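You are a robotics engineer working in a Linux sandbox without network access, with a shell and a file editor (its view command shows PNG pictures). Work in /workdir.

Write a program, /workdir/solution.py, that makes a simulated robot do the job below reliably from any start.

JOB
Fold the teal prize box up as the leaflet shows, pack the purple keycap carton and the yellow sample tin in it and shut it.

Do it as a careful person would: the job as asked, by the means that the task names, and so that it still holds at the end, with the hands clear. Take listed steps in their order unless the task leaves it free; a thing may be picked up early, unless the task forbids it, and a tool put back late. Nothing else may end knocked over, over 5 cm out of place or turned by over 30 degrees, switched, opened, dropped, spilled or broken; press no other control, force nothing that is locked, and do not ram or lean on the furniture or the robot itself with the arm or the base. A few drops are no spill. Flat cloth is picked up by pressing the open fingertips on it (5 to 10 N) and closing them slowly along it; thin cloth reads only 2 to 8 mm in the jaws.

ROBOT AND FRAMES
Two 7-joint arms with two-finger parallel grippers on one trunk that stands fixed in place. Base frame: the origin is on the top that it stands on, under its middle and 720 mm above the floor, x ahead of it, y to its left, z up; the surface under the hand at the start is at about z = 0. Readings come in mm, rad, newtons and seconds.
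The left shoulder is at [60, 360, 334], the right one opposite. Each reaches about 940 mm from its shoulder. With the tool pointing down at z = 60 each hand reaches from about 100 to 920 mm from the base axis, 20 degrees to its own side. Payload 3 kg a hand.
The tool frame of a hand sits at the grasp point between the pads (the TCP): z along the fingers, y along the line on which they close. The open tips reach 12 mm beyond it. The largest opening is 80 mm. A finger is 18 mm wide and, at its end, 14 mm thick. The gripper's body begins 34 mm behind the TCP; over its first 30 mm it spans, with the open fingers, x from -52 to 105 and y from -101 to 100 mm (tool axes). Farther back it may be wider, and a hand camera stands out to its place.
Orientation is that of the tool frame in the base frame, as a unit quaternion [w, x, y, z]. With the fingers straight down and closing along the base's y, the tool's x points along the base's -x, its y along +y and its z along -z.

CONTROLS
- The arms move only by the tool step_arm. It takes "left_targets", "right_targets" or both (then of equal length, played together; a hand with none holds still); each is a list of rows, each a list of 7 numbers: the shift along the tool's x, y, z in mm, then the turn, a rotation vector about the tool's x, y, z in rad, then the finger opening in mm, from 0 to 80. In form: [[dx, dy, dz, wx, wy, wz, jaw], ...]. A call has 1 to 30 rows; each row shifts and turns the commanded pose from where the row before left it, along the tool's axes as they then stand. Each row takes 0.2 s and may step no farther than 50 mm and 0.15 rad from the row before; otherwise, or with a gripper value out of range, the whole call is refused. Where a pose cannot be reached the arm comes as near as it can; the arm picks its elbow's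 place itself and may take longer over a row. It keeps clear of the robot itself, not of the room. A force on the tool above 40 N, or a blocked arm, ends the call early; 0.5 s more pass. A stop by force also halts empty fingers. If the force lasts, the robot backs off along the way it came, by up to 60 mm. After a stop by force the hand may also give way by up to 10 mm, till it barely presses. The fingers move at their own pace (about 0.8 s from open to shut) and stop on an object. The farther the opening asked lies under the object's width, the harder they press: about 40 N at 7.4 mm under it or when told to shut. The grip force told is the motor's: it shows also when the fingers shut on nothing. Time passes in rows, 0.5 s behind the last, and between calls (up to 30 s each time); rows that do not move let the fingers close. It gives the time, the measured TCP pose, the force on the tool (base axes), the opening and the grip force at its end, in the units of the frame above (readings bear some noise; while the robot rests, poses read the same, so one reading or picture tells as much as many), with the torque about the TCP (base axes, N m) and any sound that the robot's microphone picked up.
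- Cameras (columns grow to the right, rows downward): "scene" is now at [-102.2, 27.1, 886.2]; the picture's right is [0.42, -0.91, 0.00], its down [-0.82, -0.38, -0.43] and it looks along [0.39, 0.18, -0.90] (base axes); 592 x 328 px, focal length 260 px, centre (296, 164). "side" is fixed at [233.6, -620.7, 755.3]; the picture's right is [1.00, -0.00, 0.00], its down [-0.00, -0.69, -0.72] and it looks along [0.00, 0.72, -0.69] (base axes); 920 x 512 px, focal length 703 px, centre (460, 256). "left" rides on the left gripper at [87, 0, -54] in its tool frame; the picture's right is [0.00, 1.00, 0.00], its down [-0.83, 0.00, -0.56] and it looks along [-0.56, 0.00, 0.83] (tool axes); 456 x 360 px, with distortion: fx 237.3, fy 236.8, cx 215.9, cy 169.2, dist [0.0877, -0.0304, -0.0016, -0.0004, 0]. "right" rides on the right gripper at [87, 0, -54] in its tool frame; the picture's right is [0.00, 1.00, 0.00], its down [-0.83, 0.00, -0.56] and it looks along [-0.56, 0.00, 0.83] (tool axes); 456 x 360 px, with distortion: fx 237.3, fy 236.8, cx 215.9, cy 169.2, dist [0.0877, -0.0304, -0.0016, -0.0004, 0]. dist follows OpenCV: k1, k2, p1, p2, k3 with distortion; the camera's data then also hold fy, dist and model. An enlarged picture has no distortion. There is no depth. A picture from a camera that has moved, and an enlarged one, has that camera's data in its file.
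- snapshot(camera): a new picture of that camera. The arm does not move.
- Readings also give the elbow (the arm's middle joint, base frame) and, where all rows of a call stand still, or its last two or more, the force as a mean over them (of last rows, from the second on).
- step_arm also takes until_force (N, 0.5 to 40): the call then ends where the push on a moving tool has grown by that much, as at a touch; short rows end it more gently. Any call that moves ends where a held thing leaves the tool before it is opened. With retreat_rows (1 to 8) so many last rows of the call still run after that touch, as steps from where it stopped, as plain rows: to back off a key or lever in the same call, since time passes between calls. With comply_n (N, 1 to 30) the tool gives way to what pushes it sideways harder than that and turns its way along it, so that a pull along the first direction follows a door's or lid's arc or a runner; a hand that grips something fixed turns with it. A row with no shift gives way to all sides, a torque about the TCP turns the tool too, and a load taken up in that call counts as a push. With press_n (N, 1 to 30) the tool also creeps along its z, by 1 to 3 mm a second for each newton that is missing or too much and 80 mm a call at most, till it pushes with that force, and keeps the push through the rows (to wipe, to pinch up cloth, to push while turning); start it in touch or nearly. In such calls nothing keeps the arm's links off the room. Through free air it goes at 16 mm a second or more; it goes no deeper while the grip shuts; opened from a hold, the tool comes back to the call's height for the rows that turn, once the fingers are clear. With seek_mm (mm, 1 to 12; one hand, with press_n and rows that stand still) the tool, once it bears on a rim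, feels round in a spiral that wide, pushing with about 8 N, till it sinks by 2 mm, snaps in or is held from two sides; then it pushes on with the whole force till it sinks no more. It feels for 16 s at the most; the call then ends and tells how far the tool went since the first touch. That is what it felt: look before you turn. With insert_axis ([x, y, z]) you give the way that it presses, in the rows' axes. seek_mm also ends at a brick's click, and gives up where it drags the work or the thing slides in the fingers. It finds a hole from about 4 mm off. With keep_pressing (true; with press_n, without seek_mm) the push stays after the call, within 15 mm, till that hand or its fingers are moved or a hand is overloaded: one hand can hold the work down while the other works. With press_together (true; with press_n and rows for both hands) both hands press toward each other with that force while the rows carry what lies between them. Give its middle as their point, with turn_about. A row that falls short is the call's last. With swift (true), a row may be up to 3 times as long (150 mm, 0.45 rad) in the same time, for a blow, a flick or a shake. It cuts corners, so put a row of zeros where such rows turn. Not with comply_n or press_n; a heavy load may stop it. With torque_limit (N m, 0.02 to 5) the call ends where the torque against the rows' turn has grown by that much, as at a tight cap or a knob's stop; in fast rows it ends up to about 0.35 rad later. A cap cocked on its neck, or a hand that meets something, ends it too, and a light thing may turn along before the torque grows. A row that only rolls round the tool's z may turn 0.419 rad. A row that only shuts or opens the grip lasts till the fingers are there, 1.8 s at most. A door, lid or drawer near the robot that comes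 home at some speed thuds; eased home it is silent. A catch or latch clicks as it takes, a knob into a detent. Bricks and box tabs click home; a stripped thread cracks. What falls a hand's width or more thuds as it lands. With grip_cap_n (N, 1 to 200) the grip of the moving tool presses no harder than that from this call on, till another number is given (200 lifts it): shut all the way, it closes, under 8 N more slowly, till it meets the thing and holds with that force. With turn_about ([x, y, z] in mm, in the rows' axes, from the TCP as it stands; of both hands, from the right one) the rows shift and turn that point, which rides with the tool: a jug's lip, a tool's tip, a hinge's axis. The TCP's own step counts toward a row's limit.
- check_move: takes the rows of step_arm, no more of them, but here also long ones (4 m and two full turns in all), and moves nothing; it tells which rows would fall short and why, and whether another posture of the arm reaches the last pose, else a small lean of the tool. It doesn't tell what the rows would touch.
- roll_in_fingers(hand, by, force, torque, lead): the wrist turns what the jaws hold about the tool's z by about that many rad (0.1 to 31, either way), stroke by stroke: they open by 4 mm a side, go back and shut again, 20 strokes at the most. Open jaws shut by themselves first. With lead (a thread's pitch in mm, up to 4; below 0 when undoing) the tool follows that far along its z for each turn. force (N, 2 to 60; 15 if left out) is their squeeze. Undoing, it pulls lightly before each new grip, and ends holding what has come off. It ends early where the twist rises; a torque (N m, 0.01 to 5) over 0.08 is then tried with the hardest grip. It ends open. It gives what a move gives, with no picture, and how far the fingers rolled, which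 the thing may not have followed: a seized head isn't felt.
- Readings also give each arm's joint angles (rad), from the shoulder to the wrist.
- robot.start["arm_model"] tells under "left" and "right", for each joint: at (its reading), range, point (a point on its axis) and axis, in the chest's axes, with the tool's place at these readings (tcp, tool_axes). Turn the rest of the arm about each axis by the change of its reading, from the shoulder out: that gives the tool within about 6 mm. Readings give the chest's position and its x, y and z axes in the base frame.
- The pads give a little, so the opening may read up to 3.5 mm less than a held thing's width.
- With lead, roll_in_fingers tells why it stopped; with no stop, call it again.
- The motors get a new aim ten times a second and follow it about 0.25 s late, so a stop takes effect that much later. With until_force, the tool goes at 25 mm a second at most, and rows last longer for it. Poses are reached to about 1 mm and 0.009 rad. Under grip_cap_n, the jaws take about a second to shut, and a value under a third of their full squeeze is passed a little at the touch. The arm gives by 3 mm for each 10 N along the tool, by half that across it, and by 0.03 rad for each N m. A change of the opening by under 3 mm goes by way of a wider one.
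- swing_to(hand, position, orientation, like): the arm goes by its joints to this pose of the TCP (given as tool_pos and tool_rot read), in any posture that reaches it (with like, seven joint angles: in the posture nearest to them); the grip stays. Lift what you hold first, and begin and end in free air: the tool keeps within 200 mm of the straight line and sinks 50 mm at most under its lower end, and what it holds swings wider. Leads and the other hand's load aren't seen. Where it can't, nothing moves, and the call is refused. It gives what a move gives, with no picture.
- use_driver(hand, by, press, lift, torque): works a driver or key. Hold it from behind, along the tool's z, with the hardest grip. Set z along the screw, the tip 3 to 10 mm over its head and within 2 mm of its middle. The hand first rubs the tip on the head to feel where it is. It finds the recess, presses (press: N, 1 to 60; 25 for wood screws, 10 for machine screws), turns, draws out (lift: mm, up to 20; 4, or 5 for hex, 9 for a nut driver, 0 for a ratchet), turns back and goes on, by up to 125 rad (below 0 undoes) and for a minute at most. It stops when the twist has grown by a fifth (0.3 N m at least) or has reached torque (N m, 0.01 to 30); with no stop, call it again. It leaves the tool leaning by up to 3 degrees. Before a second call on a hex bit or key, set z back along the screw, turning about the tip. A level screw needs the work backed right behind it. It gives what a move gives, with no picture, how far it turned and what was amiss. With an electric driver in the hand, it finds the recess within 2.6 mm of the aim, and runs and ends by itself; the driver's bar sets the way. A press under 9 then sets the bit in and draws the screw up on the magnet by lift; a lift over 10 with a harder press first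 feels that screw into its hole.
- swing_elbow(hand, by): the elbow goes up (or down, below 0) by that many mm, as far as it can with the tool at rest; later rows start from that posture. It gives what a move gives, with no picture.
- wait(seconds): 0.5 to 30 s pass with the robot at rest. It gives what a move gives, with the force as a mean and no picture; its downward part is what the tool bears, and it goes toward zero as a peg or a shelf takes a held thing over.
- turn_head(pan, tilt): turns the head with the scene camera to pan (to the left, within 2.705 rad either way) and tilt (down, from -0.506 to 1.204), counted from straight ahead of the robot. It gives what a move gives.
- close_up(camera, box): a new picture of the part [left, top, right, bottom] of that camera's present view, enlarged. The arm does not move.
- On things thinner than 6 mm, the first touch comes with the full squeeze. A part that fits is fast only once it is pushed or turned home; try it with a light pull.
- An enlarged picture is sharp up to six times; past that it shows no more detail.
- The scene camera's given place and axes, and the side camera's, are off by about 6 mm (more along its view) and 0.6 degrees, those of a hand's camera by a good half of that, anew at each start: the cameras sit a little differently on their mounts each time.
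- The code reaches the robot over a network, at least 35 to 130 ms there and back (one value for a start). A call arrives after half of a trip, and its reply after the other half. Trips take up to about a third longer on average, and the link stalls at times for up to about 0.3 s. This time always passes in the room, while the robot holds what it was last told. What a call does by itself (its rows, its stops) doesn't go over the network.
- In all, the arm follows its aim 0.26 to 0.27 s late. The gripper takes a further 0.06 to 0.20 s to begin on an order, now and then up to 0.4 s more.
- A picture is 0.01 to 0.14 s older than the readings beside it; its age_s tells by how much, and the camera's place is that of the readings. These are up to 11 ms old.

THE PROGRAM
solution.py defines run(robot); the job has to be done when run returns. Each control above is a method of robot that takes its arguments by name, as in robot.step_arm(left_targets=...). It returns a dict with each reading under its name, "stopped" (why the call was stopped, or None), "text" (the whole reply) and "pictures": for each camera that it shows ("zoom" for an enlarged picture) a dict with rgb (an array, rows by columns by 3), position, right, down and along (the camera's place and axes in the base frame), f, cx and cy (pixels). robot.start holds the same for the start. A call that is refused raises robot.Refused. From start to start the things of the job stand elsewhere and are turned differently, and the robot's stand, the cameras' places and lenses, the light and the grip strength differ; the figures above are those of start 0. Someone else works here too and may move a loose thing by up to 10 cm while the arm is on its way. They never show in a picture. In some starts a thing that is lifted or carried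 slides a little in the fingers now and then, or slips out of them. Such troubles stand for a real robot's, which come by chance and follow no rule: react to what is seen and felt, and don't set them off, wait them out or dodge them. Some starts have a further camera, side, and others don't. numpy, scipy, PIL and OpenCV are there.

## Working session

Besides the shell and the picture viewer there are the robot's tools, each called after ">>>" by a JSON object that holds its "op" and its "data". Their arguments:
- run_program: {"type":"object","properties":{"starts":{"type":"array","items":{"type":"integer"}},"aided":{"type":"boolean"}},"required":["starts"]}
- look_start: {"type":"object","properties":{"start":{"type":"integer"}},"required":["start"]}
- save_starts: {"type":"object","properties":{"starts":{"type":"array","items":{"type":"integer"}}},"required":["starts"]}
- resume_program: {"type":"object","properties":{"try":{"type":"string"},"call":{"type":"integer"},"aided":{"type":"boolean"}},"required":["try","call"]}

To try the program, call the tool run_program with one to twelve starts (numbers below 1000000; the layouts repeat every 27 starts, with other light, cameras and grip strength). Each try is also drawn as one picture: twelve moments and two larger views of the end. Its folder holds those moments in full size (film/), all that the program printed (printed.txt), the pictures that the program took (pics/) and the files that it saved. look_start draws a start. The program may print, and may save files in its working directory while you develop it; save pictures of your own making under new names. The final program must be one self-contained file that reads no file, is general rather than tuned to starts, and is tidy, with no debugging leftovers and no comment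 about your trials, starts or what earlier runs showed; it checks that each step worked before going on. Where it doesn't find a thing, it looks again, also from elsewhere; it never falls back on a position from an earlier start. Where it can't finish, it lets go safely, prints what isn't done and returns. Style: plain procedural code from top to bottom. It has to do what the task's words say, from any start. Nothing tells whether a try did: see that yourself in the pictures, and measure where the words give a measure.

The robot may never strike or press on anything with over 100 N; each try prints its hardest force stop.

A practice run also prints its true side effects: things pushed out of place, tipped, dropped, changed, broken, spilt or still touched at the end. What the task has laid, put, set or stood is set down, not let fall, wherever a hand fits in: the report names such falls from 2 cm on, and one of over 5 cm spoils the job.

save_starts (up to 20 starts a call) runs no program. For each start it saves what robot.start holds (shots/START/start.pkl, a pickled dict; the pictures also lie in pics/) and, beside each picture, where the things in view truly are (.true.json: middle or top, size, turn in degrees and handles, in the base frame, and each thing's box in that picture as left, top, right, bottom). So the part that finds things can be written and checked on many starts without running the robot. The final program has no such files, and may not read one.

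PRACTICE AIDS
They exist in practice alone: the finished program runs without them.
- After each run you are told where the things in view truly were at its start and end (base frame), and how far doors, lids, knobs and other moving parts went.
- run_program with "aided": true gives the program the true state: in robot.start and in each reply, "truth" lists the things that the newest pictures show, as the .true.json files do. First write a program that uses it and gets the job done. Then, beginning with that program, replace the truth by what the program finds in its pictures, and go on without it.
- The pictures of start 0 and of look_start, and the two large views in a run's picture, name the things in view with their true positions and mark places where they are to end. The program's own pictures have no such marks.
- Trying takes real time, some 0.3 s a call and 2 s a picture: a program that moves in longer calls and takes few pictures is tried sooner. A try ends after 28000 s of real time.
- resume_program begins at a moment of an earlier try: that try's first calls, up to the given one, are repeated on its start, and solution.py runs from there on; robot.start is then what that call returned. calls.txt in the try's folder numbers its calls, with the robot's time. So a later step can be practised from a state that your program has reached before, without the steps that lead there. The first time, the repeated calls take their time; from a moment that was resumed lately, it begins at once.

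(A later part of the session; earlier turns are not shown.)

```bash
cd /workdir && cat src/g_run.py src/dbg.py
```

```text
# ---------------------------------------------------------------- the job

SIDES = ['left side', 'right side']
EARS = ['left front ear', 'right front ear', 'left back ear', 'right back ear']
WINGS = ['left lid wing', 'right lid wing']
STAGES = [SIDES, EARS, ['front wall'], ['inner wall'], ['back wall'], WINGS + ['lid flap'], *[[name] for name in PRIZES], ['lid']]
ENOUGH = {**dict.fromkeys(SIDES, 62), **dict.fromkeys(EARS, 62), **dict.fromkeys(WINGS, 82),
          'front wall': 17, 'inner wall': 88, 'back wall': 12, 'lid flap': 42, 'lid': 86}


def is_done(name):
    return name not in state['prizes'] if name in PRIZES else state['bends'].get(name, 0) >= ENOUGH[name]


def step_for(name):
    """What a step asks of the hands, the function that does it, and the folding angles that it may end at, the expected first."""
    bends = state['bends']

    def angles(expected):
        return [{name: angle} for angle in (expected, *np.arange(0., 121, 4))]

    if name in PRIZES:
        return dict(put_step(name), act=put_in, outcomes=[{}])
    if name in EARS:
        return dict(ear_step(name, bends), act=fold_ear, outcomes=angles(85))
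    if name in ('front wall', 'back wall'):
        return dict(tip_step(name, 89 if name == 'back wall' else 60, bends), act=tip_tray, outcomes=angles(26)[:16])
    if name == 'inner wall':
        shut = dict.fromkeys(['front wall', 'wall top', name, *SIDES, *EARS[:2]], 90.)
        sprung = [{**shut, **bends, 'front wall': front, 'wall top': 0.55 * bend, name: 0.45 * bend}
                  for front in np.arange(10., 90, 8) for bend in np.arange(0., 151, 15)]
        return dict(roll_step(bends), act=roll_front, outcomes=[shut | {name: 80.}, *sprung], latched=[shut])
    if name == 'lid':
        ajar = [{'back wall': back, name: lid, 'lid flap': flap} for back, lid, flap in (
            (89, 93, 85), (88, 84, 85), (88, 76, 85), (85, 65, 60), (75, 55, 60), (60, 50, 60), (45, 25, 60))]
        return dict(lid_step(bends), act=shut_lid, outcomes=[*ajar, {}])
    peak, rest = (VARIANT['peak'], 82) if name in SIDES else (168, 93) if name in WINGS else (108, 57)
    return dict(flat_step(name, peak, bends), act=fold_flat, outcomes=angles(rest))


def rate(name, step, poses):
    """Scores and plans for a step at these poses of the box; no panel that it raises may lie under the robot's stand."""
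    rim = step.get('raised', rim_points({**state['bends'], name: state['bends'].get(name, 0) + 15}))
    rim = placed(poses, rim[rim[:, 2] > 4])
    free = np.nonzero(np.where(rim[..., 2] > 240, lookup(state['space'], rim) - 35, lookup(state['stand'], rim)).min(-1) > -4)[0]
    found = dict(zip(free, assignments(step, poses[free]))) if len(free) else {}
    return [found.get(i, (-99., None)) for i in range(len(poses))]


def choose_place(steps, shunned):
    """A pose of the grid that is easy to get to and serves these steps well, and the best of their scores there."""
    effort, before, room = pose_graph(state['bends'])
    poses = POSES.reshape(-1, 3)
    price = effort / (50 if is_flat() else 150) + np.clip(20 - room, 0, None) / 3
    for pose in shunned:
        price[pose_distance(poses, pose) < 45] += 8
    free = np.nonzero((room > 3) & np.isfinite(effort))[0]
    free = free[np.argsort(price[free] / 2 - state['random'].gumbel(size=len(free)))]
    best = (-99., None, -99.)
    for batch in np.split(free, [400, 1000, 2000, 3500, 5000])[:-1]:
        if len(batch) == 0 or best[2] > 14:
            break
        scores = np.array([[score for score, plan in rate(name, step, poses[batch])] for name, step in steps.items()])
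        value = scores.max(0) + 4 * (scores > 12).sum(0) - price[batch]
        if value.max() > best[0] and scores[:, value.argmax()].max() > 0:
            best = value.max(), batch[value.argmax()], scores[:, value.argmax()].max()
    if best[1] is None:
        raise Trouble('there is no place where the arms could work on the box')
    log('PLACE', poses[best[1]] * [1, 1, 57.3], 'score %.0f effort %.0f room %.0f free %d' % (best[2], effort[best[1]], room[best[1]], len(free)))  #D
    return best[1:]


def carry_out(name, step, plan):
    """Try a step once, then look at what came of it."""
    views, clicks = [], state['clicks']
    try:
        if name in PRIZES and not state['held']:
            pick_up(name, step['pick'])
        take_places(plan)
        step['act'](plan)
        leave_places(plan)
        views = [picture(role['hand']) for role in plan.values()]
    except Trouble as why:
        print('%s: %s' % (name, why))
        back_off()
    views = see_box(state['clicks'] > clicks and step.get('latched') or step['outcomes'], views)
    if state['held'] and not holds_prize(state['held']['hand']):
        state['held'] = None
    if name in PRIZES and not state['held']:
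        state['prizes'][name] = pose = see_prize(name, views)
        if (np.abs((pose - state['pose']) * [1, 1, 0] @ pose_axes(state['pose']))[:2] < [75, 60]).all():
            del state['prizes'][name]
        update_map()


def work_through(names):
    """Do these steps in whichever order suits. Where the arms cannot get at any of them, slide the box first."""
    tries, goal, wanted, shunned = dict.fromkeys(names, 0), None, 10., []
    for turn in range(16 + 4 * len(names)):
        steps = {name: step_for(name) for name in names if not is_done(name) and tries[name] < 5}
        if not steps:
            break
        for name, step in steps.items():
            for option in step['worker'] + step.get('holder', []):
                option['cost'] = option.get('cost', 0) + state['random'].normal(0, 3 * min(tries[name], 2))
        rated = {name: rate(name, step, state['pose'][None])[0] for name, step in steps.items()}
        name = max(rated, key=lambda name: rated[name][0])
        score, plan = rated[name]
        score -= 8 * sum(pose_distance(pose, state['pose']) < 45 for pose in shunned[1:])
        if score < wanted and (goal is None or pose_distance(POSES.reshape(-1, 3)[goal], state['pose']) < 15):
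            shunned += [] if goal is None else [state['pose']]
            goal, best = choose_place(steps, shunned)
            wanted = min(best - 3, 4 if is_flat() else 12)
        if plan and score >= wanted:
            trace_plan(name, score, plan)  #D
            tries[name] += 1
            carry_out(name, steps[name], plan)
            shunned += [] if is_done(name) else [state['pose']]
            goal, wanted = None, 10.
            continue
        try:
            slide(way_to(goal, pose_graph(state['bends'])[1]))
        except Trouble as why:
            print('sliding the box: %s' % why)
            back_off()
            shunned.append(POSES.reshape(-1, 3)[goal])
            goal = None
        see_box()
    if not all(map(is_done, names)):
        raise Trouble('a step would not work')


def give_up():
    """Put back a prize that is still in the hand, and get the arms out of the way."""
    back_off()
    held = state['held']
    if held:
        travel({OTHER[held['hand']]: HOME, held['hand']: held['q'][0]})
        set_down(held['hand'], *held['origin'])
        rise(held['hand'])
    park()


def run(robot):
    state.update(robot=robot, random=np.random.default_rng(0), clicks=0, held=None, pose=np.zeros(3), bends={},
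                 prizes=dict.fromkeys(PRIZES), heights=np.zeros(SHAPE[:2]), mounts=np.zeros((3, 6)), whites=np.ones((3, 3), 'f4'))
    note(robot.start)
    state['aim'] = {hand: tool_pose(hand) for hand in HANDS}
    state['jaw'] = dict.fromkeys(HANDS, 80.)
    state['passed'], state['refused'] = ({hand: [] for hand in HANDS} for _ in range(2))
    choose_variant(robot)  #D
    try:
        survey()
        for names in STAGES:
            work_through(names)
        print('The box is folded, packed and shut.')
    except Trouble as why:
        print('Not finished, since %s. Not done: %s.' % (why, ', '.join(name for names in STAGES for name in names if not is_done(name))))
        try:
            give_up()
        except Trouble as why:
            print('The arms could not be put away, since %s.' % why)


# ---- debugging layer
import time, pickle, builtins
np.set_printoptions(precision=1, suppress=True, linewidth=200)
LOG = open('log.txt', 'w')
FULL = open('full.txt', 'w')
TRUE = {}
def log(*a): builtins.print(*a, file=LOG, flush=True)
def print(*a): log('PRINT', *a); builtins.print(*a)
def absorb(reply):
    for t in reply.get('truth') or []: TRUE[t['name'].replace('teal prize box', '').strip()] = t
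_note = note
def note(reply):
    builtins.print(reply['text'], '\n', file=FULL, flush=True)
    absorb(reply)
    return _note(reply)
_view_of = view_of
def view_of(camera, reply):
    absorb(reply); state['npic'] = state.get('npic', 0) + 1
    return dict(_view_of(camera, reply), raw=(camera, {'pictures': reply['pictures']}, {k: v for k, v in state['reply'].items() if 'joint a' in k or 'opening' in k}))
def true_bends():
    return {n: t['now'] for n, t in TRUE.items() if 'now' in t}
def true_pose():
    b = TRUE['']; return np.array([b['centre'][0], b['centre'][1], np.radians(b['yaw'])])
def short(n): return ''.join(w[0] for w in n.split()).upper()
def angles():
    if '' not in TRUE: return ''
    return ' '.join(f"{short(n)}={a:.0f}" for n, a in sorted(true_bends().items()) if abs(a) > 0.4) + ' @' + str([TRUE[''].get(k) for k in ('centre', 'yaw', 'tilt')]).replace('.0', '')
def trace_move(hand, p, reply):
    B = pose_axes(state.get('pose', np.zeros(3))).T; m = tool_pose(hand)[0]; c = state.get('pose', np.zeros(3)) * [1, 1, 0]
    extra = [l[:130] for l in reply['text'].split('\n') if l and not l.startswith(('left_', 'right_', 'chest', 'head', 't:', 'stopped', 'stops so', 'left joints', 'right joints')) and 'changed by as' not in l]
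    stop = 'STOP ' + str(reply['stopped'])[11:70] if reply['stopped'] else ''
    log(f"  t{reply['t']:.0f} {hand[0]}", B @ (m - c), 'e', B @ (m - p), 'F', B @ reading(hand, 'contact_force'), 'j', reply[hand + '_opening'], stop, extra or '')
def trace_swing(hand, q, reply):
    d = np.abs(joints(hand) - q).max()
    log(f"  t{reply['t']:.0f} {hand[0]} swing dq {d:.2f} e", tool_pose(hand)[0] - aim(hand)[0], reply['stopped'] or '')
def ang(text=''): log('    >', text, angles(), state['reply'].get('sound') or '')
def pose_error(pose, true):
    return np.append(((pose - true) * [1, 1, 0] @ pose_axes(true))[:2], np.degrees(wrapped(pose[2] - true[2])))
def dump(kind, views, **more):
    state['ndump'] = state.get('ndump', 0) + 1
    pickle.dump(dict(kind=kind, raw=[v['raw'] for v in views], true=dict(TRUE), **{k: state[k] for k in ('pose', 'bends', 'mounts', 'whites')},
                     heights=state['heights'].astype('f2'), **more), open('look%03d.pkl' % state['ndump'], 'wb'))
    return state['ndump']
def trace_look(kind, fit, views, outcome=None):
    err = pose_error(fit['pose'], true_pose()) if '' in TRUE else ''
    log('LOOK', dump(kind, views, outcome=outcome), kind, 'pic', state['npic'], 'share %.2f len %d' % (fit['share'], fit['length']), 'moved', pose_error(fit['pose'], state['pose']), 'err', err,
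        {short(n): (round(float(a)), round(float(fit['bends'][n])), true_bends().get(n)) for n, a in (outcome or {}).items()} or '')
def trace_prize(name, seen, views):
    t = TRUE.get(name); err = pose_error(seen, np.array([*t['centre'][:2], np.radians(t['yaw'])])) if t and seen is not None else seen
    log('PRIZE', dump(name, views), name, 'score %.2f' % state.get('score', 0), 'err', err)
def trace_plan(name, score, plan):
    log('PLAN', name, round(score), 't', state['reply']['t'], state['pose'] * [1, 1, 57.3], {r: (plan[r]['hand'], plan[r]['spot'].round(), plan[r]['keys'][1][1][:, 0], plan[r]['keys'][1][1][:, 2]) for r in plan})
def trace_route(case):
    log('NOROUTE', case[0], [q.round(2).tolist() for q in case[1:]])
    pickle.dump((case, {k: state.get(k) for k in ('pose', 'bends', 'heights', 'table top', 'prizes', 'board')}), open('route%d.pkl' % (time.time() * 100 % 1e7), 'wb'))
VARIANT = {'peak': 138, 'hold': 15}
def choose_variant(robot):
    import os
    k = int(re.findall(r'start(\d+)', os.getcwd() + ' start0')[0]); log('CWD', os.getcwd(), k)
    k = int(abs(robot.start['right_tool_pos'][0]) * 10)
    VARIANT.update([dict(peak=138, hold=5), dict(peak=144, hold=10), dict(peak=138, hold=25), dict(peak=144, hold=25)][k % 4]); log('VARIANT', VARIANT)
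```

```bash
cd /workdir && cat src/f_do.py
```

```text
# ---------------------------------------------------------------- working on the box

def at(point):
    return placed(state['pose'], point)


def toward(direction):
    return pose_axes(state['pose']) @ direction


def touch(hand, shift, force=2.):
    """Move slowly until something is felt; returns where the tool then is."""
    if not move(hand, [aim(hand)[0] + shift], step=0.8, until_force=force):
        raise Trouble('the %s hand felt nothing where it should have' % hand)
    return tool_pose(hand)[0]


def take_places(plan):
    """Bring the hands over their work, and hold the card down with the holding one."""
    goals = {role['hand']: role['q'][0] for role in sorted(plan.values(), key=lambda role: -np.abs(role['q'][0] - HOME)[:2].sum())}
    travel({hand: HOME for hand in HANDS if hand not in goals} | goals)
    for name, role in plan.items():
        move(role['hand'], [on_box(*role['keys'][0])], role.get('jaw', HOLD_JAW if name == 'holder' else 0))
    check_box(goals)
    if 'holder' not in plan:
        return
    holder = plan['holder']
    hand, (p, R) = holder['hand'], on_box(*holder['keys'][1])
    if holder.get('pinch'):
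        pinch(hand, p, R)
    else:
        if holder['arc']:
            move(hand, list(at(np.array(holder['arc']))) + [p + 8 * UP] * 2 + [p + 4 * UP])
            ang('rocked')  #D
        else:
            lower(hand, p + 4 * UP, R)
        touch(hand, -11 * UP, 4)
    stay(hand, 6, press_n=holder.get('press', 26), insert_axis=(-R[2]).tolist(), keep_pressing=True)


def pinch(hand, p, R):
    """Take a standing panel firmly between the fingers."""
    move(hand, [(p - depth * R[:, 2], R) for depth in (36, 24)])
    settle(hand)
    move(hand, [p - depth * R[:, 2] for depth in (10, 3, 0, 0)])
    move(hand, [p] * 5, 0)
    ang('pinched')  #D
    if not 1.2 < reading(hand, 'opening') < 13:
        raise Trouble('the %s hand did not get hold of the card' % hand)


def leave_places(plan):
    for name in ('worker', 'holder')[:len(plan)]:
        role = plan[name]
        hand = role['hand']
        if role.get('pinch'):
            move(hand, [aim(hand)[0]] * 2, 30)
        if role.get('arc'):
            move(hand, list(at(np.array(role['arc'][::-1]))))
        rise(hand, role['keys'][0][0][2])
        move(hand, [on_box(*role['keys'][0])])


def back_off():
    """After a mishap, let go of the card and lift the hands clear, the higher one first."""
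    state['aim'] = {hand: tool_pose(hand) for hand in HANDS}
    for hand in sorted(HANDS, key=lambda hand: -aim(hand)[0][2]):
        height = hover_over(state['bends'])
        if aim(hand)[0][2] < height - 10:
            try:
                if hand in free_hands() and 1 < reading(hand, 'opening') < 24:
                    stay(hand, 2, jaw=26)
                rise(hand, height)
            except Trouble:
                move(hand, [aim(hand)[0] - 30 * aim(hand)[1][:, 2]])


def feel_edge(hand, p, R, out):
    """From p beside the card, feel for its edge just over the table. Returns the tool's place there."""
    lower(hand, p + 3 * UP, R)
    p = p + 1.2 * UP
    move(hand, [p + UP, p, p - out])
    felt = touch(hand, -16 * out + UP * np.clip(p[2] - tool_pose(hand)[0][2], -0.5, 1))
    return aim(hand)[0] + UP * np.clip(TIP + 0.9 - felt[2], -1, 0.5)


def lever_up(role, rest):
    """Squeeze a panel by its edge, lead that up and let it spring back. Returns by how much the edge was felt off its place."""
    hand, part, out = role['hand'], role['part'], toward(role['out'])
    p, R = on_box(*role['keys'][1])

    def edge_at(angle, squeeze):
        return toward(turned(part['axis'], angle) @ ((part['reach'] - squeeze) * part['out'] - 1.5 * UP))

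    for attempt in range(3):
        start = feel_edge(hand, p + 2 * attempt * out, R, out) - edge_at(rest, 0)
        error = out * ((start + edge_at(0, 0) - p) @ out + 6)
        log('    edge error', error @ out)  #D
        move(hand, [start + edge_at(rest, squeeze) for squeeze in (2, 4.5, 6.5, 6.5)])
        move(hand, [start + edge_at(angle, np.interp(angle, [0, 20, 50], [6.5, 8.5, 6.5]))
                    for angle in rest + (50 - rest) * np.linspace(0.1, 1, 11) ** 1.4])
        ang('lifted')  #D
        if reading(hand, 'contact_force') @ out > 2.5:
            move(hand, [start + edge_at(angle, (angle - 50) / 4.7) for angle in np.linspace(50, 22, 6)] + [start + edge_at(22, -9)])
            ang('rest')  #D
            return error
        rest = max(rest, 4)
    raise Trouble('the fingers slip off the edge')


def fold_flat(plan):
    """Raise a flat panel, get the fingers behind it, and push it over far enough for it to stay up."""
    role = plan['worker']
    hand, part, peak, leaning = role['hand'], role['part'], role['peak'], role['keys'][3][1]
    rest, error = state['bends'].get(role['name'], 0.), 0.

    def behind(angle, gap=0.):
        lap = np.interp(angle, [22, 60, 125, 170], [8, 15, 15, 6])
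        p, R = on_box(against(part, angle, leaning, lap) + gap * part['out'], leaning)
        return p + error, R

    if rest < 25:
        rest, error = 22., lever_up(role, max(rest - 4, 0))
    else:
        lower(hand, *behind(rest, 16))
    move(hand, [behind(rest, 7), behind(rest, 2)], step=8)
    move(hand, [behind(angle, -1) for angle in np.arange(rest, 70, 4)] + [
        behind(angle) for angle in (*np.arange(max(rest, 74), peak - 18, 6), *np.linspace(peak - 15, peak, 6))])
    ang('peak')  #D
    note(state['robot'].wait(seconds=VARIANT['hold'] if 'side' in role['name'] else 5))
    trace_move(hand, aim(hand)[0], state['reply'])  #D
    ang('peak')  #D
    rest = 0.65 * (peak - 16) - 12
    move(hand, [behind(angle) for angle in np.linspace(peak, rest, 7)] + [behind(rest, 8)])
    move(hand, [(aim(hand)[0] + 40 * UP, on_box(*role['keys'][1])[1])])
    ang('done')  #D


def best_grip(way):
    """The hand, grip and posture that take the box farthest along a row of poses."""
    options = grips(state['bends'])
    best = (-99., None)
    for hand in free_hands():
        found = ways(hand, options, way[:1], 80).get(0)
        if found is None:
            continue
        other = chain(OTHER[hand], HOME)[2]
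        p, R = (np.array([options[i]['keys'][1][k] for i in found['choice']]) for k in (0, 1))
        spots = np.array([options[i]['spot'] for i in found['choice']])
        q, room = found['q'][:, 1], np.minimum(found['room'], ball_gap(found['balls'], other).min(-1) - 4).clip(None, ROOMY)
        for count, pose in enumerate(way[1:], 2):
            q = follow(hand, q, placed(pose, p), pose_axes(pose) @ R)
            free, balls = freedom(hand, q)
            room = np.min([room, free, ball_gap(balls, other) - 4, lookup(state['table'], placed(pose, spots)) - 20], 0)
            lifted = freedom(hand, follow(hand, q, placed(pose, p) + 70 * UP, pose_axes(pose) @ R))[0]
            score = 40 * count / len(way) + 10 * (count == len(way)) + np.minimum(room, lifted) - found['cost'] / 2
            score[np.minimum(room, lifted) < 3] = -99
            i = score.argmax()
            if score[i] > best[0]:
                best = score[i], dict(options[found['choice'][i]], hand=hand, q=found['q'][i], way=way[:count])
    if best[1] is None:
        raise Trouble('no hand can take hold of the box to slide it')
    return best[1]


def slide(way):
    """Slide the box some way along a row of poses, by a standing panel or, while it is flat, by pressing on it."""
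    flat = is_flat()
    role = best_grip(way[:6] if flat else way)
    hand, way, (p, R) = role['hand'], role['way'], role['keys'][1]
    log('SLIDE', hand, role.get('name', role['spot']), len(way), way[-1] * [1, 1, 57.3])  #D
    travel({OTHER[hand]: HOME, hand: role['q'][0]})
    move(hand, [on_box(*role['keys'][0])], role.get('jaw', 40))
    check_box([hand])
    if flat:
        lower(hand, *on_box(p + 4 * UP, R))
        touch(hand, -11 * UP)
        press = {'press_n': 15, 'insert_axis': (-R[2]).tolist()}
        stay(hand, 3, **press)
        for pose in way[1:]:
            move(hand, [(np.append(placed(pose, p)[:2], aim(hand)[0][2]), pose_axes(pose) @ R)], step=4, turn=0.03, **press)
            state['pose'] = pose
    else:
        pinch(hand, *on_box(p, R))
        poses = [(placed(pose, p + 2 * UP), pose_axes(pose) @ R) for pose in (state['pose'], *way[1:])]
        move(hand, poses + [poses[-1][0] - 2 * UP] * 2, step=25, turn=0.1)
        state['pose'] = way[-1]
        move(hand, [aim(hand)[0]] * 3, 30)
    rise(hand)
    ang('let go')  #D


def fold_ear(plan):
    """Take an ear loosely between the fingers and swing it round its crease, far enough for it to stay."""
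    role = plan['worker']
    hand = role['hand']

    def arc(start, end):
        return [on_box(*on_ear(role['name'], angle, role['facing'])) for angle in np.linspace(start, end, int(abs(end - start) / 7) + 2)]

    p, R = arc(0, 0)[0]
    lower(hand, p, R)
    stay(hand, 3)
    move(hand, [p] * 4, 5.5)
    ang('forked')  #D
    move(hand, arc(0, 148))
    note(state['robot'].wait(seconds=5))
    ang('peak')  #D
    move(hand, arc(148, 86))
    move(hand, [aim(hand)[0]] * 2, 22)
    ang('done')  #D


def tip_tray(plan):
    """Tip the tray onto a wall and set it down again, which leaves that wall raised."""
    role = plan['worker']
    hand, (p, R) = role['hand'], role['keys'][1]
    pinch(hand, *on_box(p, R))
    way = [on_box(*tipped(role['name'], p, R, angle)) for angle in np.linspace(0, role['peak'], 20)]
    move(hand, way[:8])  #D
    ang('third')  #D
    way, first = way[8:], way[:8]  #D
    move(hand, way + way[-1:] * 8)
    ang('tipped')  #D
    way = first + way  #D
    move(hand, way[::-1])
    ang('back')  #D
    stay(hand, 2, jaw=30)
    ang('done')  #D


def roll_front(plan):
    """Roll the front wall, its top and the inner wall over the ears, then pinch and press them till the tabs click."""
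    role = plan['worker']
    hand, R = role['hand'], on_box(*role['keys'][1])[1]
    arc = [pusher(np.array([0, -55 + 37 * np.cos(a), 57 - 37 * np.sin(a)])) for a in np.radians(np.arange(0, 53, 4))]
    way = list(at(np.array([*role['way'], *arc, *np.linspace(arc[-1], pusher(np.array([0, -35., 12])), 6)]) + role['shift']))
    lower(hand, way[0], R)
    move(hand, [way[0] + k * (way[1] - way[0]) for k in (0.3, 0.6)])
    for k in range(1, len(way), 7):  #D
        move(hand, way[k:k + 7])  #D
        ang(k)  #D
    way = way[-1:]  #D
    move(hand, way)

    def astride(jaw, roll=0.):
        tilted = turned(toward(U), roll) @ R
        return at(np.array([0, -77.5 + jaw / 2, 12]) + role['shift']) - TIP * tilted[:, 2], tilted

    for jaw in (44, 26):
        move(hand, [astride(jaw)] * 3, jaw)
    clicks = state['clicks']
    for rolls in ((), (4, 8, 0, -4), (8, 0, -8)):
        move(hand, [astride(14)] * 6, 0)
        ang('pinched')  #D
        for roll in rolls:
            move(hand, [astride(10, roll)] * 2, turn=0.03)
            ang(roll)  #D
        move(hand, [astride(10)] * 5, 8, turn=0.03)
        ang('light')  #D
        stay(hand, 12, press_n=28)
        ang('pressed')  #D
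        stay(hand, 3, jaw=22)
        ang('done')  #D
        if state['clicks'] > clicks:
            return
    raise Trouble('the tabs do not click')


def free_hands():
    return [hand for hand in HANDS if not state['held'] or state['held']['hand'] != hand]


def holds_prize(hand):
    return 36 < reading(hand, 'opening') < 58


def pick_up(name, role):
    """Look at a prize from above, feel for what it lies on, and lift it."""
    hand, pose = role['hand'], state['prizes'][name]
    travel({OTHER[hand]: HOME, hand: role['q'][0]})
    (above, R), (p, _) = role['keys']
    views = []
    for higher in (0, 50):
        move(hand, [(placed(pose, above + higher * UP), pose_axes(pose) @ R)], role['jaw'])
        views.append(picture(hand))
        seen = find_prize(views, name, cells_within(pose, (90, 90)))
        trace_prize(name, seen, views)  #D
        if seen is not None:
            break
    else:
        raise Trouble('the %s is not where it was' % name)
    seen[2] = pose[2] + wrapped(2 * (seen[2] - pose[2])) / 2
    if pose_distance(seen * [1, 1, 0.4], pose * [1, 1, 0.4]) > 30:
        raise Trouble('the %s has been moved' % name)
    p, R = placed(seen, p), pose_axes(seen) @ R
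    lower(hand, p, R)
    if touch(hand, -18 * UP, 3)[2] > p[2] - 1.5:
        raise Trouble('the fingers are not beside the %s' % name)
    move(hand, [aim(hand)[0] + GRIP_HEIGHT * UP])
    stay(hand, 1, jaw=0)
    ang('gripped')  #D
    if not holds_prize(hand):
        stay(hand, 1, jaw=role['jaw'])
        raise Trouble('the %s hand did not get hold of the %s' % (hand, name))
    state['held'] = dict(role, name=name, origin=(p, R))
    move(hand, [aim(hand)[0] + 8 * UP, np.append(p[:2], above[2])], step=15)
    if not holds_prize(hand):
        raise Trouble('the %s slipped out of the fingers' % name)


def set_down(hand, p, R):
    """Lower the held prize till it rests on something near this pose, and let go."""
    if not holds_prize(hand):
        raise Trouble('the prize slipped out of the fingers')
    move(hand, [(p + 70 * UP, R)])
    move(hand, [p + 26 * UP], step=10)
    touch(hand, -36 * UP, 4)
    ang('set down %.1f' % (aim(hand)[0][2] - p[2]))  #D
    state['held'] = None
    stay(hand, 2, jaw=reading(hand, 'opening') + 8)


def put_in(plan):
    set_down(plan['worker']['hand'], *on_box(*plan['worker']['keys'][1]))


def shut_lid(plan):
    """Push the lid over from behind, back the box up, steer the flap in from the front, and press the lid home."""
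    rear, front = plan['worker']['hand'], plan['holder']['hand']
    R = plan['worker']['keys'][-1][1]
    holding, S = plan['holder']['keys'][1]
    raised, flap, across = state['bends']['back wall'], state['bends']['lid flap'], holding[0] * U

    def behind(total, gap=0.):
        back = np.interp(total, [raised, 85, 115], [raised, 77, 89])
        return at(on_lid(back, total - back, R, np.interp(total, [60, 100], [10, 30])) + gap * V)

    def thumb(lid, flap, down):
        return at(on_flap(lid, flap, S, down) + across)

    def lid_to(angle):
        move(rear, [at(astride_lid(angle, R))], step=2.5)
        ang('lid %d' % angle)  #D

    move(rear, [behind(raised, 25) + 30 * UP, behind(raised - 4, 14), behind(raised, 6)], step=20)
    move(rear, [behind(total) for total in np.linspace(raised, 120, 25)])
    ang(120)  #D
    move(rear, [at(astride_lid(36, R))], LID_JAW, step=8)
    ang(36)  #D
    lid_to(46)
    move(front, [at(holding + [0, -14, 9]), at(holding + [0, -55, 12]), at(holding + [0, -55, 65])])
    settle(front)
    ang('off')  #D
    lid_to(63)
    move(front, [thumb(63, flap - 4, 26) - depth * toward(S[:, 2]) for depth in (22, 12, 6, 0)])
    for k in range(3):
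        move(front, [thumb(63, angle, 26) for angle in np.linspace(flap, 104, 15)[5 * k:5 * k + 5]])
        ang('bent')  #D
    for lid, angle, down in ((67, 107, 32), (71, 106, 28), (76, 104, 26), (82, 100, 17)):
        move(front, [thumb(min(lid - 4, 76), angle, down)], step=3)
        ang('thumb')  #D
        lid_to(lid)
    move(front, [aim(front)[0] + toward(np.array(shift, float)) for shift in ((0, -4, 0), (0, -9, 1), (0, -25, 5), (0, -25, 45))])
    ang('let go')  #D
    lid_to(87)
    lid_to(92)
    top = at(tip_at(across + [0, -42, 57], S))
    move(front, [top + 40 * UP, top + 32 * UP])
    move(front, [top + 12 * UP], step=3)
    ang('half')  #D
    move(front, [top - 14 * UP], step=1.5, until_force=14)
    ang('down')  #D
    note(state['robot'].wait(seconds=6))
    ang('pressed')  #D
    move(front, [aim(front)[0] + 15 * UP, aim(front)[0] + 50 * UP])
    ang('up')  #D
    move(rear, [aim(rear)[0] + 5 * UP] * 4)
    ang('lifted')  #D
    move(rear, [aim(rear)[0] + toward(V) * shift + UP * shift for shift in (3, 8, 25)])
    ang('clear')  #D
```

```bash
cd /workdir && cat src/e_steps.py src/b_box.py
```

```text
# ---------------------------------------------------------------- what each step asks of the two hands

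U, V = np.eye(3)[:2]
HOLD_JAW = 76.
LEAN = 20.
LID_JAW = 56.
ROLL_JAW = 58.
SLIP = 4.
GRIP_HEIGHT = 6.
HOLDS = [(lean, shift, skew) for lean in (0, 10, -10, 20, -20, 30, -30, -38, -45) for shift in (0, 14, -14, 26, -26)
         for skew in (0, 13, -13, 26, -26)]


def hovering(p, R, height=None):
    return np.append(p[:2], max(height or HOVER, p[2] + 45)), R


def about(name, point, angle):
    """A point turned about a wall's crease, the way that the wall folds."""
    part = PANELS[name]
    return part['hinge'] + turned(part['axis'], angle) @ (point - part['hinge'])


def holder_options(spots, away, bends, facings, leans=(0, 15, 28, 42)):
    """Ways to press the card onto the table with open fingertips, leaning away from the other hand.

    Once the back wall is creased, the lid stands in the air: the fingers rock it down, and the tray rises meanwhile.
    """
    raised = bends.get('back wall', 0.)
    F, t = panel_frames(bends)['lid']
    walls = (rim_points(bends) - t) @ F
    options = []
    for spot in spots:
        for facing in facings:
            for lean in leans:
                R = tool(facing, away * lean)
                p = tip_at(spot + 3 * UP, R, HOLD_JAW)
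                if abs(R[2, 1]) < 0.01 and body_gap(p, R, walls, HOLD_JAW) > 2:
                    contact = spot + 3 * UP + (p - tip_at(spot + 3 * UP, R, HOLD_JAW, V)) * [0, 1, 0]
                    arc = [p + about('back wall', contact, angle) - contact for angle in np.arange(raised + 10, 5, -5)] if raised > 12 else []
                    options.append({'keys': [hovering((arc + [p])[0], R, hover_over(bends)), (p, R)], 'spot': spot, 'arc': arc,
                                    'cost': lean / 6})
    return options


def hover_over(bends):
    return max(HOVER, rim_points(bends)[:, 2].max() + 35)


def against(part, angle, R, lap):
    """Tool position that puts the closed fingertips behind a panel that stands at this angle, lap below its edge."""
    out = part['out']
    lean = np.degrees(np.arcsin(-R[:, 2] @ out))
    ray, back = (turned(part['axis'], angle) @ d for d in (out, -UP))
    edge = part['hinge'] + part['reach'] * ray + 1.5 * back
    corner = edge + lap * (R[:, 2] if angle < 90 - lean else -ray)
    half = PAD[::-1] @ np.abs(part['axis'] @ R[:, :2])
    corner = corner + back * max(0, 2 * half * np.sin(np.radians(angle + lean - 180)))
    return corner - TIP * R[:, 2] + half * np.cross(part['axis'], R[:, 2])


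def flat_step(name, peak, bends):
    """Lift a flat panel by its edge and push it over."""
    part = PANELS[name]
    out, side = part['out'], part['axis']
    middle = part['hinge'] * [1, 1, 0] + (16 * V if 'wing' in name else 0)
    part = dict(part, hinge=middle + 1.5 * UP)
    depth = middle @ out - (PANELS[part['parent']]['outline'] @ out).min()
    spots = [middle - out * d for d in (depth - 13, depth - 36, depth - 60)]
    workers = []
    for facing in (out, -out):
        upright, leaning = tool(facing), tool(facing, out * LEAN)
        p = tip_at(middle + out * (part['reach'] + 6), upright, toward=-out)
        keys = [hovering(p, upright, hover_over(bends)), (p, upright), (against(part, 50, upright, 0) - 5 * out, upright), (against(part, 25, leaning, 10), leaning),
                (against(part, peak, leaning, 15), leaning)]
        workers.append({'keys': keys, 'spot': p * [1, 1, 0], 'name': name, 'out': out, 'part': part, 'peak': peak})
    return {'holder': holder_options(spots, -out, bends, (out, -out)), 'worker': workers}


def far_holders(bends, toward):
    """Ways to hold the sheet by its lid end (toward 1) or its front end (toward -1)."""
    options = []
    for v in ((150, 200, 250) if toward > 0 else (-150, -172)):
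        options += holder_options([v * V], toward * V, bends, (V, -V), (0, 15, 30))
        for sign in (1, -1):
            for u in (0, 55) if toward > 0 else ():
                options += holder_options([max(v, 185) * V + sign * u * U], sign * U, bends, (U, -U), (0, 25))
    return options


def on_ear(name, angle, facing, side=83.):
    """Tool pose that has an ear between the fingers when it stands at this angle."""
    ear = PANELS[name]
    wall = PANELS[ear['parent']]
    F, t = panel_frames({ear['parent']: side, name: angle})[name]
    x, z = facing * ear['out'], -wall['out']
    return F @ (131 * wall['out'] + 114 * ear['out'] + 1.5 * UP) + t, F @ np.column_stack([x, np.cross(z, x), z])


def ear_step(name, bends):
    workers = []
    for facing in (1, -1):
        keys = [on_ear(name, angle, facing) for angle in (0, 45, 90, 148, 90)]
        workers.append({'keys': [hovering(*keys[0]), *keys, hovering(*keys[-1])], 'spot': np.zeros(3), 'name': name,
                        'facing': facing, 'jaw': 44})
    return {'holder': far_holders(bends, -PANELS[name]['out'][1]), 'worker': workers}


def tipped(name, p, R, angle):
    """A tool pose that tips the tray onto a wall. The hand turns a little farther, since the card twists between the pads."""
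    return about(name, p, -angle), turned(PANELS[name]['axis'], -angle - min(angle / 4, 8)) @ R


def tip_step(name, peak, bends):
    """One hand holds the tray by a side and tips it over the crease of its front or back wall, which the table then bends."""
    out, walls = PANELS[name]['out'], rim_points(bends)
    options = []
    for sign in (1, -1):
        for facing in (V, -V):
            for v, lean in ((42, 40), (42, 25), (42, 10), (10, 28), (10, 12), (-25, 28), (-25, 12)):
                p, R = np.array([sign * 89.5, 0, 47.]) - v * out, tool(facing, -lean * out)
                keys = [tipped(name, p, R, angle) for angle in np.linspace(0, peak, 4)]
                if body_gap(p, R, walls) > 2 and body_gap(*keys[-1], PANELS[name]['rim']) > 12:
                    options.append({'keys': [hovering(p, R), *keys], 'spot': 130 * out, 'jaw': 44, 'name': name, 'peak': peak,
                                    'cost': abs(lean - peak / 3) / 6 + abs(v - peak + 55) / 20})
    swept = np.array([about(name, point, -angle) for point in walls[::3] for angle in (5, peak / 2, peak)])
    return {'worker': options, 'raised': np.vstack([swept, rim_points({name: 15})])}


def behind_inner_wall(front, inner):
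    """Where a fingertip's corner pushes on the inner wall when the front wall and the inner wall stand at these angles to the table."""
    F, t = panel_frames({'front wall': front, 'wall top': 0.7 * (inner - front), 'inner wall': 0.3 * (inner - front)})['inner wall']
    along = np.interp(inner, [80, 100, 120, 165], [48.7, 33.7, 33.7, 52])
    return F @ [0, -136.3 - along, 0] + t - np.interp(inner, [80, 100], [15, 0]) * UP


def pusher(corner):
    """Tool position that puts the outer corner of the open hand's leading finger at a point."""
    return corner + TIP * UP - (PAD[1] + ROLL_JAW / 2) * V


def roll_step(bends):
    """One hand holds a side upright by pinching it, while the other rolls the front wall up and the inner wall over the ears."""
    front, bend = bends['front wall'] - 6, bends.get('wall top', 0) + bends.get('inner wall', 0)
    way = [(angle, angle + bend + min(angle - front, 28) / 2) for angle in np.arange(front, 90, 3.5)]
    way += [(90, inner) for inner in np.arange(way[-1][1] + 3, 183, 3)]
    way = [pusher(behind_inner_wall(front, min(inner, 180))) for front, inner in way]
    way = [way[0] - 12 * V + 8 * UP * (front + bend > 120), *way]
    workers, holders = [], []
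    for facing in (1, -1):
        R = tool(facing * U)
        for u in (60, -60):
            keys = [(p + u * U, R) for p in (way[0], way[len(way) // 2], way[-1], np.array([0, -73, 22]))]
            workers.append({'keys': [hovering(*keys[0], hover_over(bends) - 20), *keys, hovering(*keys[-1])], 'spot': -130 * V,
                            'jaw': ROLL_JAW, 'shift': u * U, 'way': way})
        for sign in (1, -1):
            for lean in (0, 15, 30):
                p, R = np.array([sign * 89.5, 54, 45.]), tool(facing * V, lean * V)
                holders.append({'keys': [hovering(p, R), (p, R)], 'spot': np.zeros(3), 'pinch': True, 'jaw': 44, 'press': 20, 'cost': lean / 6})
    return {'holder': holders, 'worker': workers}


def on_prize(bottom, facing, lean, shift, skew):
    """Tool pose on a prize whose length lies along v, gripped this far from its middle toward the camera."""
    R = turned(UP, skew) @ tool(facing * V, facing * lean * V)
    return tip_at(bottom + facing * shift * V + GRIP_HEIGHT * UP, R), R


def best_pick(name, holds, least):
    """The best way for a hand to take a prize with one of these holds, if it scores enough."""
    pose = state['prizes'][name]
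    tops = np.vstack([CELLS[cells_within(other, PRIZES[each]['size'])] + 24 * UP for each, other in state['prizes'].items()])
    options = []
    for lean, shift, skew in holds:
        for facing in (1, -1):
            p, R = on_prize(7 * UP, facing, lean, shift, skew)
            if body_gap(placed(pose, p), pose_axes(pose) @ R, tops) > 8:
                options.append({'keys': [(p + 62 * UP, R), (p, R)], 'spot': np.zeros(3), 'hold': (lean, shift, skew),
                                'jaw': 80 if skew else 70, 'cost': abs(lean) / 2.5 + abs(shift) / 6 + abs(skew) / 2})
    update_map(with_prizes=False)
    score, plan = assignments({'worker': options}, pose[None])[0]
    update_map()
    return plan['worker'] if score > least else None


def box_places(name, hold):
    walls = rim_points(state['bends'])
    poses = [on_prize(np.array([PRIZES[name]['across'], 0, 3.]), facing, *hold) for facing in (1, -1)]
    return [{'keys': [(p + 105 * UP, R), (p, R)], 'spot': np.zeros(3)} for p, R in poses
            if not hold[2] and min(body_gap(p + lift * UP, R, walls) for lift in (10, 25, 40)) > 0]


def table_places(name, hold):
    spots = POSES[::2, ::2, ::4].reshape(-1, 3) - state['pose'] * UP
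    flat = spots * [1, 1, 0]
    room = np.min([lookup(state['ground'], flat), lookup(state['table'], flat), lookup(state['space'], flat + 150 * UP) - 90,
                   lookup(signed_distance(cells_under_box()), flat) - 15], 0)
    spots[:, :2] = ((flat - state['pose'] * [1, 1, 0]) @ pose_axes(state['pose']))[:, :2]
    cost = np.linalg.norm((flat - state['prizes'][name])[:, :2], axis=1) / 60 + np.clip(90 - room, 0, None)
    p, R = on_prize(np.zeros(3), 1, *hold)
    return [{'keys': [(placed(spots[i], p + 105 * UP), pose_axes(spots[i]) @ R), (placed(spots[i], p), pose_axes(spots[i]) @ R)],
             'spot': np.zeros(3), 'cost': cost[i] - cost.min()} for i in np.argsort(cost)[:150]]


def put_step(name):
    """Putting a prize into the box. If no grip that suits the box gets at it, it is first put on a free spot of the table."""
    pick = state['held'] or best_pick(name, [hold for hold in HOLDS if box_places(name, hold)], 5) or best_pick(name, HOLDS, -50)
    if not pick:
        raise Trouble('no hand can get at the %s' % name)
    return {'worker': box_places(name, pick['hold']) or table_places(name, pick['hold']), 'hands': (pick['hand'],), 'pick': pick}


def on_lid(back, lid, R, lap):
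    """Tool position that puts the closed fingertips behind the lid, lap from its front edge, at these folding angles."""
    part = PANELS['lid']
    return against(dict(part, hinge=about('back wall', part['hinge'], back)), back + lid, R, lap)


def astride_lid(lid, R):
    """Tool position with one open finger behind the back wall and the other on the lid, which stands at this angle."""
    across = np.cross(R[:, 2], U) * np.sign(np.cross(R[:, 2], U)[2])
    middle = (78 + SLIP) * V + LID_JAW / 2 * across * V
    edges = middle + np.outer([LID_JAW / 2, LID_JAW / 2 + PAD[1]], across)
    heights = 54.6 + (76.5 - edges[:, 1]) / np.tan(np.radians(lid)) + 1.5 / np.sin(np.radians(lid))
    return middle + UP * (heights - edges[:, 2]).max() - TIP * R[:, 2]


def on_flap(lid, flap, R, down):
    """Tool position that puts the fingertips' upper edge on the outside of the flap, this far down from its crease."""
    F, t = panel_frames({'back wall': 90, 'lid': lid, 'lid flap': flap})['lid flap']
    return F @ [0, 272.7 + down, 0] + t - TIP * R[:, 2] + PAD[0] * R[:, 0] + SLIP * V


def lid_step(bends):
    """One hand holds the front wall down and then steers the flap, while the other pushes the lid over."""
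    workers, holders = [], []
    for facing in (U, -U):
        R = tool(facing, 36 * V)
        keys = [(on_lid(back, lid, R, 10), R) for back, lid in ((bends['back wall'], 0), (89, 25))]
        workers.append({'keys': [hovering(keys[0][0] + 25 * V, R, hover_over(bends)), *keys, (astride_lid(92, R), R)],
                        'spot': np.zeros(3)})
    R = tool(-V, -36 * V)
    for u in (0, 22, -22):
        p = tip_at(np.array([u, -66, 55.]), R, 56, V)
        holders.append({'keys': [hovering(p, R), (p, R), (on_flap(60, 55, R, 28) + u * U, R)], 'spot': np.zeros(3), 'arc': [],
                        'jaw': 56, 'press': 14, 'cost': abs(u) / 10})
    return {'holder': holders, 'worker': workers}


# ---------------------------------------------------------------- where the box can go

def pose_distance(a, b):
    return np.sqrt(((a - b)[..., :2] ** 2).sum(-1) + (200 * wrapped((a - b)[..., 2])) ** 2)


def box_room(least, bends):
    """Gap between the box and the things around, the robot's stand and the table's edge."""
    rim = rim_points(bends)[::2]
    return np.min([least(state['ground'], rim), least(state['table'], PANELS['floor']['outline'] * 0.6 + 25 * V),
                   least(state['stand'], np.vstack([rim[rim[:, 2] > 4], np.zeros(3)]))], 0)


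def room_at(poses, bends):
    return box_room(lambda field, points: lookup(field, placed(poses, points)).min(-1), bends)


def grips(bends, tilts=(0, 24, -24)):
    """Ways to pinch a panel that stands up, as a handle to slide the box by."""
    walls = rim_points(bends)
    options = []
    for name, shifts in (('left side', (0, 40, -40)), ('right side', (0, 40, -40)), ('left lid wing', (15,)),
                         ('right lid wing', (15,)), ('lid flap', (0, 45, -45)), ('front wall', (0, 50, -50))):
        if not 60 < bends.get(name, 0) < 125 or name == 'front wall' and not is_done('inner wall'):
            continue
        part, (F, t) = PANELS[name], panel_frames({name: max(bends[name], 90)})[name]
        lean = -part['out'] * max(bends[name] - 90, 0)
        for shift in shifts:
            point = part['hinge'] + part['out'] * (part['reach'] - 9) + shift * np.abs(part['axis'])
            p = F @ point + t + (3.4 * V if name == 'front wall' else 0)
            for facing, tilt in [(sign * part['axis'], tilt) for sign in (1, -1) for tilt in tilts]:
                R = tool(facing, lean) @ turned(V, tilt)
                if body_gap(p, R, walls) > 2:
                    options.append({'keys': [hovering(p, R), (p, R)], 'spot': np.zeros(3), 'name': name,
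                                    'cost': abs(shift) / 20 + abs(tilt) / 4 + 4 * ('lid' in name)})
    return options or pressing_grips()


def is_flat():
    return 'name' not in grips(state['bends'])[0]


def pressing_grips():
    """Ways to drag the flat sheet by pressing on one of its small panels, which turn best under the fingers."""
    options = []
    for u, v, jaw, cost in ((99, 203, 76, 0), (116, 102, 26, 8), (116, -102, 26, 8), (116, 0, 76, 20)):
        for spot in (np.array([u, v, 3.]), np.array([-u, v, 3.])):
            for facing, lean in ((U, 0), (-U, 0), (U, 20), (-U, 20), (U, -25), (-U, -25)):
                R = tool(facing, facing * lean)
                p = tip_at(spot, R, jaw)
                options.append({'keys': [hovering(p, R), (p, R)], 'spot': spot, 'jaw': jaw, 'cost': cost + abs(lean) / 8})
    return options


def pose_graph(bends):
    """Effort of sliding the box from its pose to each pose of the grid, the way back from each, and the room there."""
    room = box_room(least_over_grid, bends)
    reach = (np.hypot(CELLS[..., 0] - SHOULDER[0], np.abs(CELLS[..., 1]) + SHOULDER[1]) - 200) / 5
    handles = [np.minimum(least_over_grid(state['space'][..., 9] - 36, p + BALLS[6][2:9, :3] * [1, 1, 0] @ R.T),
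                          least_over_grid(reach, p[None])) for p, R in (option['keys'][1] for option in grips(bends, (0,)))]
    price = 1 + np.clip(20 - room, 0, None) ** 2 / 40 + np.clip(12 - np.max(handles, 0), 0, None)
    index = np.arange(room.size).reshape(room.shape)
    least = min(room_at(state['pose'], bends), 0) - 15
    links = []
    for shift in np.argwhere(np.ones((3, 3, 3)))[14:] - 1:
        target = np.roll(index, -shift, (0, 1, 2))
        inside = (np.abs(POSES.reshape(-1, 3)[target] - POSES)[..., :2].max(-1) < 30) & (np.minimum(room, room.flat[target]) > least)
        length = np.linalg.norm(shift * [20, 20, 35])
        links.append((length * (price + price.flat[target])[inside] / 2, index[inside], target[inside]))
    apart = pose_distance(POSES, state['pose'])
    near = apart < 42
    links.append((apart[near] * price[near] + 1e-3, np.full(near.sum(), room.size), index[near]))
    weight, a, b = map(np.concatenate, zip(*links))
    graph = sparse.csr_matrix((weight, (a, b)), shape=(room.size + 1,) * 2)
    effort, before = csgraph.dijkstra(graph, directed=False, indices=room.size, return_predecessors=True)
    return effort[:-1], before[:-1], room.ravel()


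def way_to(goal, before):
    """A smoothed row of poses from the box's pose to a pose of the grid."""
    way = []
    while goal < len(before):
        way.insert(0, POSES.reshape(-1, 3)[goal])
        goal = before[goal]
    way = np.array([state['pose'], *way])
    way[:, 2] = np.unwrap(way[:, 2])
    way[1:-1] = (way[:-2] + 2 * way[1:-1] + way[2:]) / 4
    return way


# ---------------------------------------------------------------- the box
# Box axes: u across, v toward the lid, from the middle of the floor. A pose is x, y and the direction of u.

def whole(half):
    return half + [(-u, v) for u, v in half[::-1]]


def panel(parent, outward, crease, outline):
    outline = np.array([(u, v, 0.) for u, v in outline])
    outward = np.array([*outward, 0.])
    rim = [np.linspace(a, b, int(np.linalg.norm(b - a) / 14) + 2)[:-1] for a, b in zip(outline, np.roll(outline, -1, 0))]
    along = np.cross(outward, UP)
    middle = ((outline @ along).max() + (outline @ along).min()) / 2
    return {'parent': parent, 'out': outward, 'axis': along, 'hinge': outward * crease + along * middle + 1.5 * UP,
            'reach': (outline @ outward).max() - crease, 'outline': outline + 1.5 * UP,
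            'rim': np.concatenate(rim) + 1.5 * UP}


PANELS = {
    'floor': panel(None, (0, 1), 0, whole([(89.5, -76.5), (89.5, 76.5)])),
    'front wall': panel('floor', (0, -1), 76.5, whole([(89, -129.5), (89, -76.5)])),
    'wall top': panel('front wall', (0, -1), 129.5, whole([(86, -136.3), (86, -129.5)])),
    'inner wall': panel('wall top', (0, -1), 136.3, whole([(83, -185), (86, -136.3)])),
    'back wall': panel('floor', (0, 1), 76.5, whole([(89, 76.5), (89, 129.6)])),
    'lid': panel('back wall', (0, 1), 129.6, whole([(85, 129.6), (85, 272.7)])),
    'lid flap': panel('lid', (0, 1), 272.7, whole([(80, 272.7), (68, 316)]))}
for sign, word in ((1, 'right'), (-1, 'left')):
    PANELS[word + ' side'] = panel('floor', (sign, 0), 89.5, [
        (sign * u, v) for u, v in ((89.5, -73), (142.5, -73), (142.5, 73), (89.5, 73))])
    PANELS[word + ' lid wing'] = panel('lid', (sign, 0), 85, [
        (sign * u, v) for u, v in ((85, 135), (100, 143), (117, 161), (128.5, 185), (128.5, 247), (85, 264))])
    for end, place in ((-1, ' front ear'), (1, ' back ear')):
        PANELS[word + place] = panel(word + ' side', (0, end), 73, [
            (sign * u, end * v) for u, v in ((92, 73), (139.5, 73), (139.5, 112), (130, 131.5), (92, 131.5))])


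def panel_frames(bends):
    """For each panel, the turn and shift that take it from the flat sheet to its place under these folding angles."""
    frames = {'floor': (np.eye(3), np.zeros(3))}
    for name, part in PANELS.items():
        if part['parent']:
            R, t = frames[part['parent']]
            F = turned(part['axis'], bends.get(name, 0.))
            frames[name] = R @ F, t + R @ (part['hinge'] - F @ part['hinge'])
    return frames


def rim_points(bends, without=()):
    return np.concatenate([PANELS[name]['rim'] @ R.T + t for name, (R, t) in panel_frames(bends).items()
                           if name not in without])


def pose_axes(pose):
    pose = np.asarray(pose)
    return spin(np.broadcast_to(np.eye(3), pose.shape[:-1] + (3, 3)), pose[..., 2], True)


def placed(pose, points):
    """Points in box axes, put into the base frame for one pose or for many."""
    pose = np.asarray(pose)
    moved = np.reshape(points, (-1, 3)) @ pose_axes(pose).swapaxes(-1, -2) + (pose * [1, 1, 0])[..., None, :]
    return moved.reshape(pose.shape[:-1] + np.shape(points))


def on_box(p, R):
    """A tool pose in box axes, put into the base frame."""
    return placed(state['pose'], p), pose_axes(state['pose']) @ R
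```

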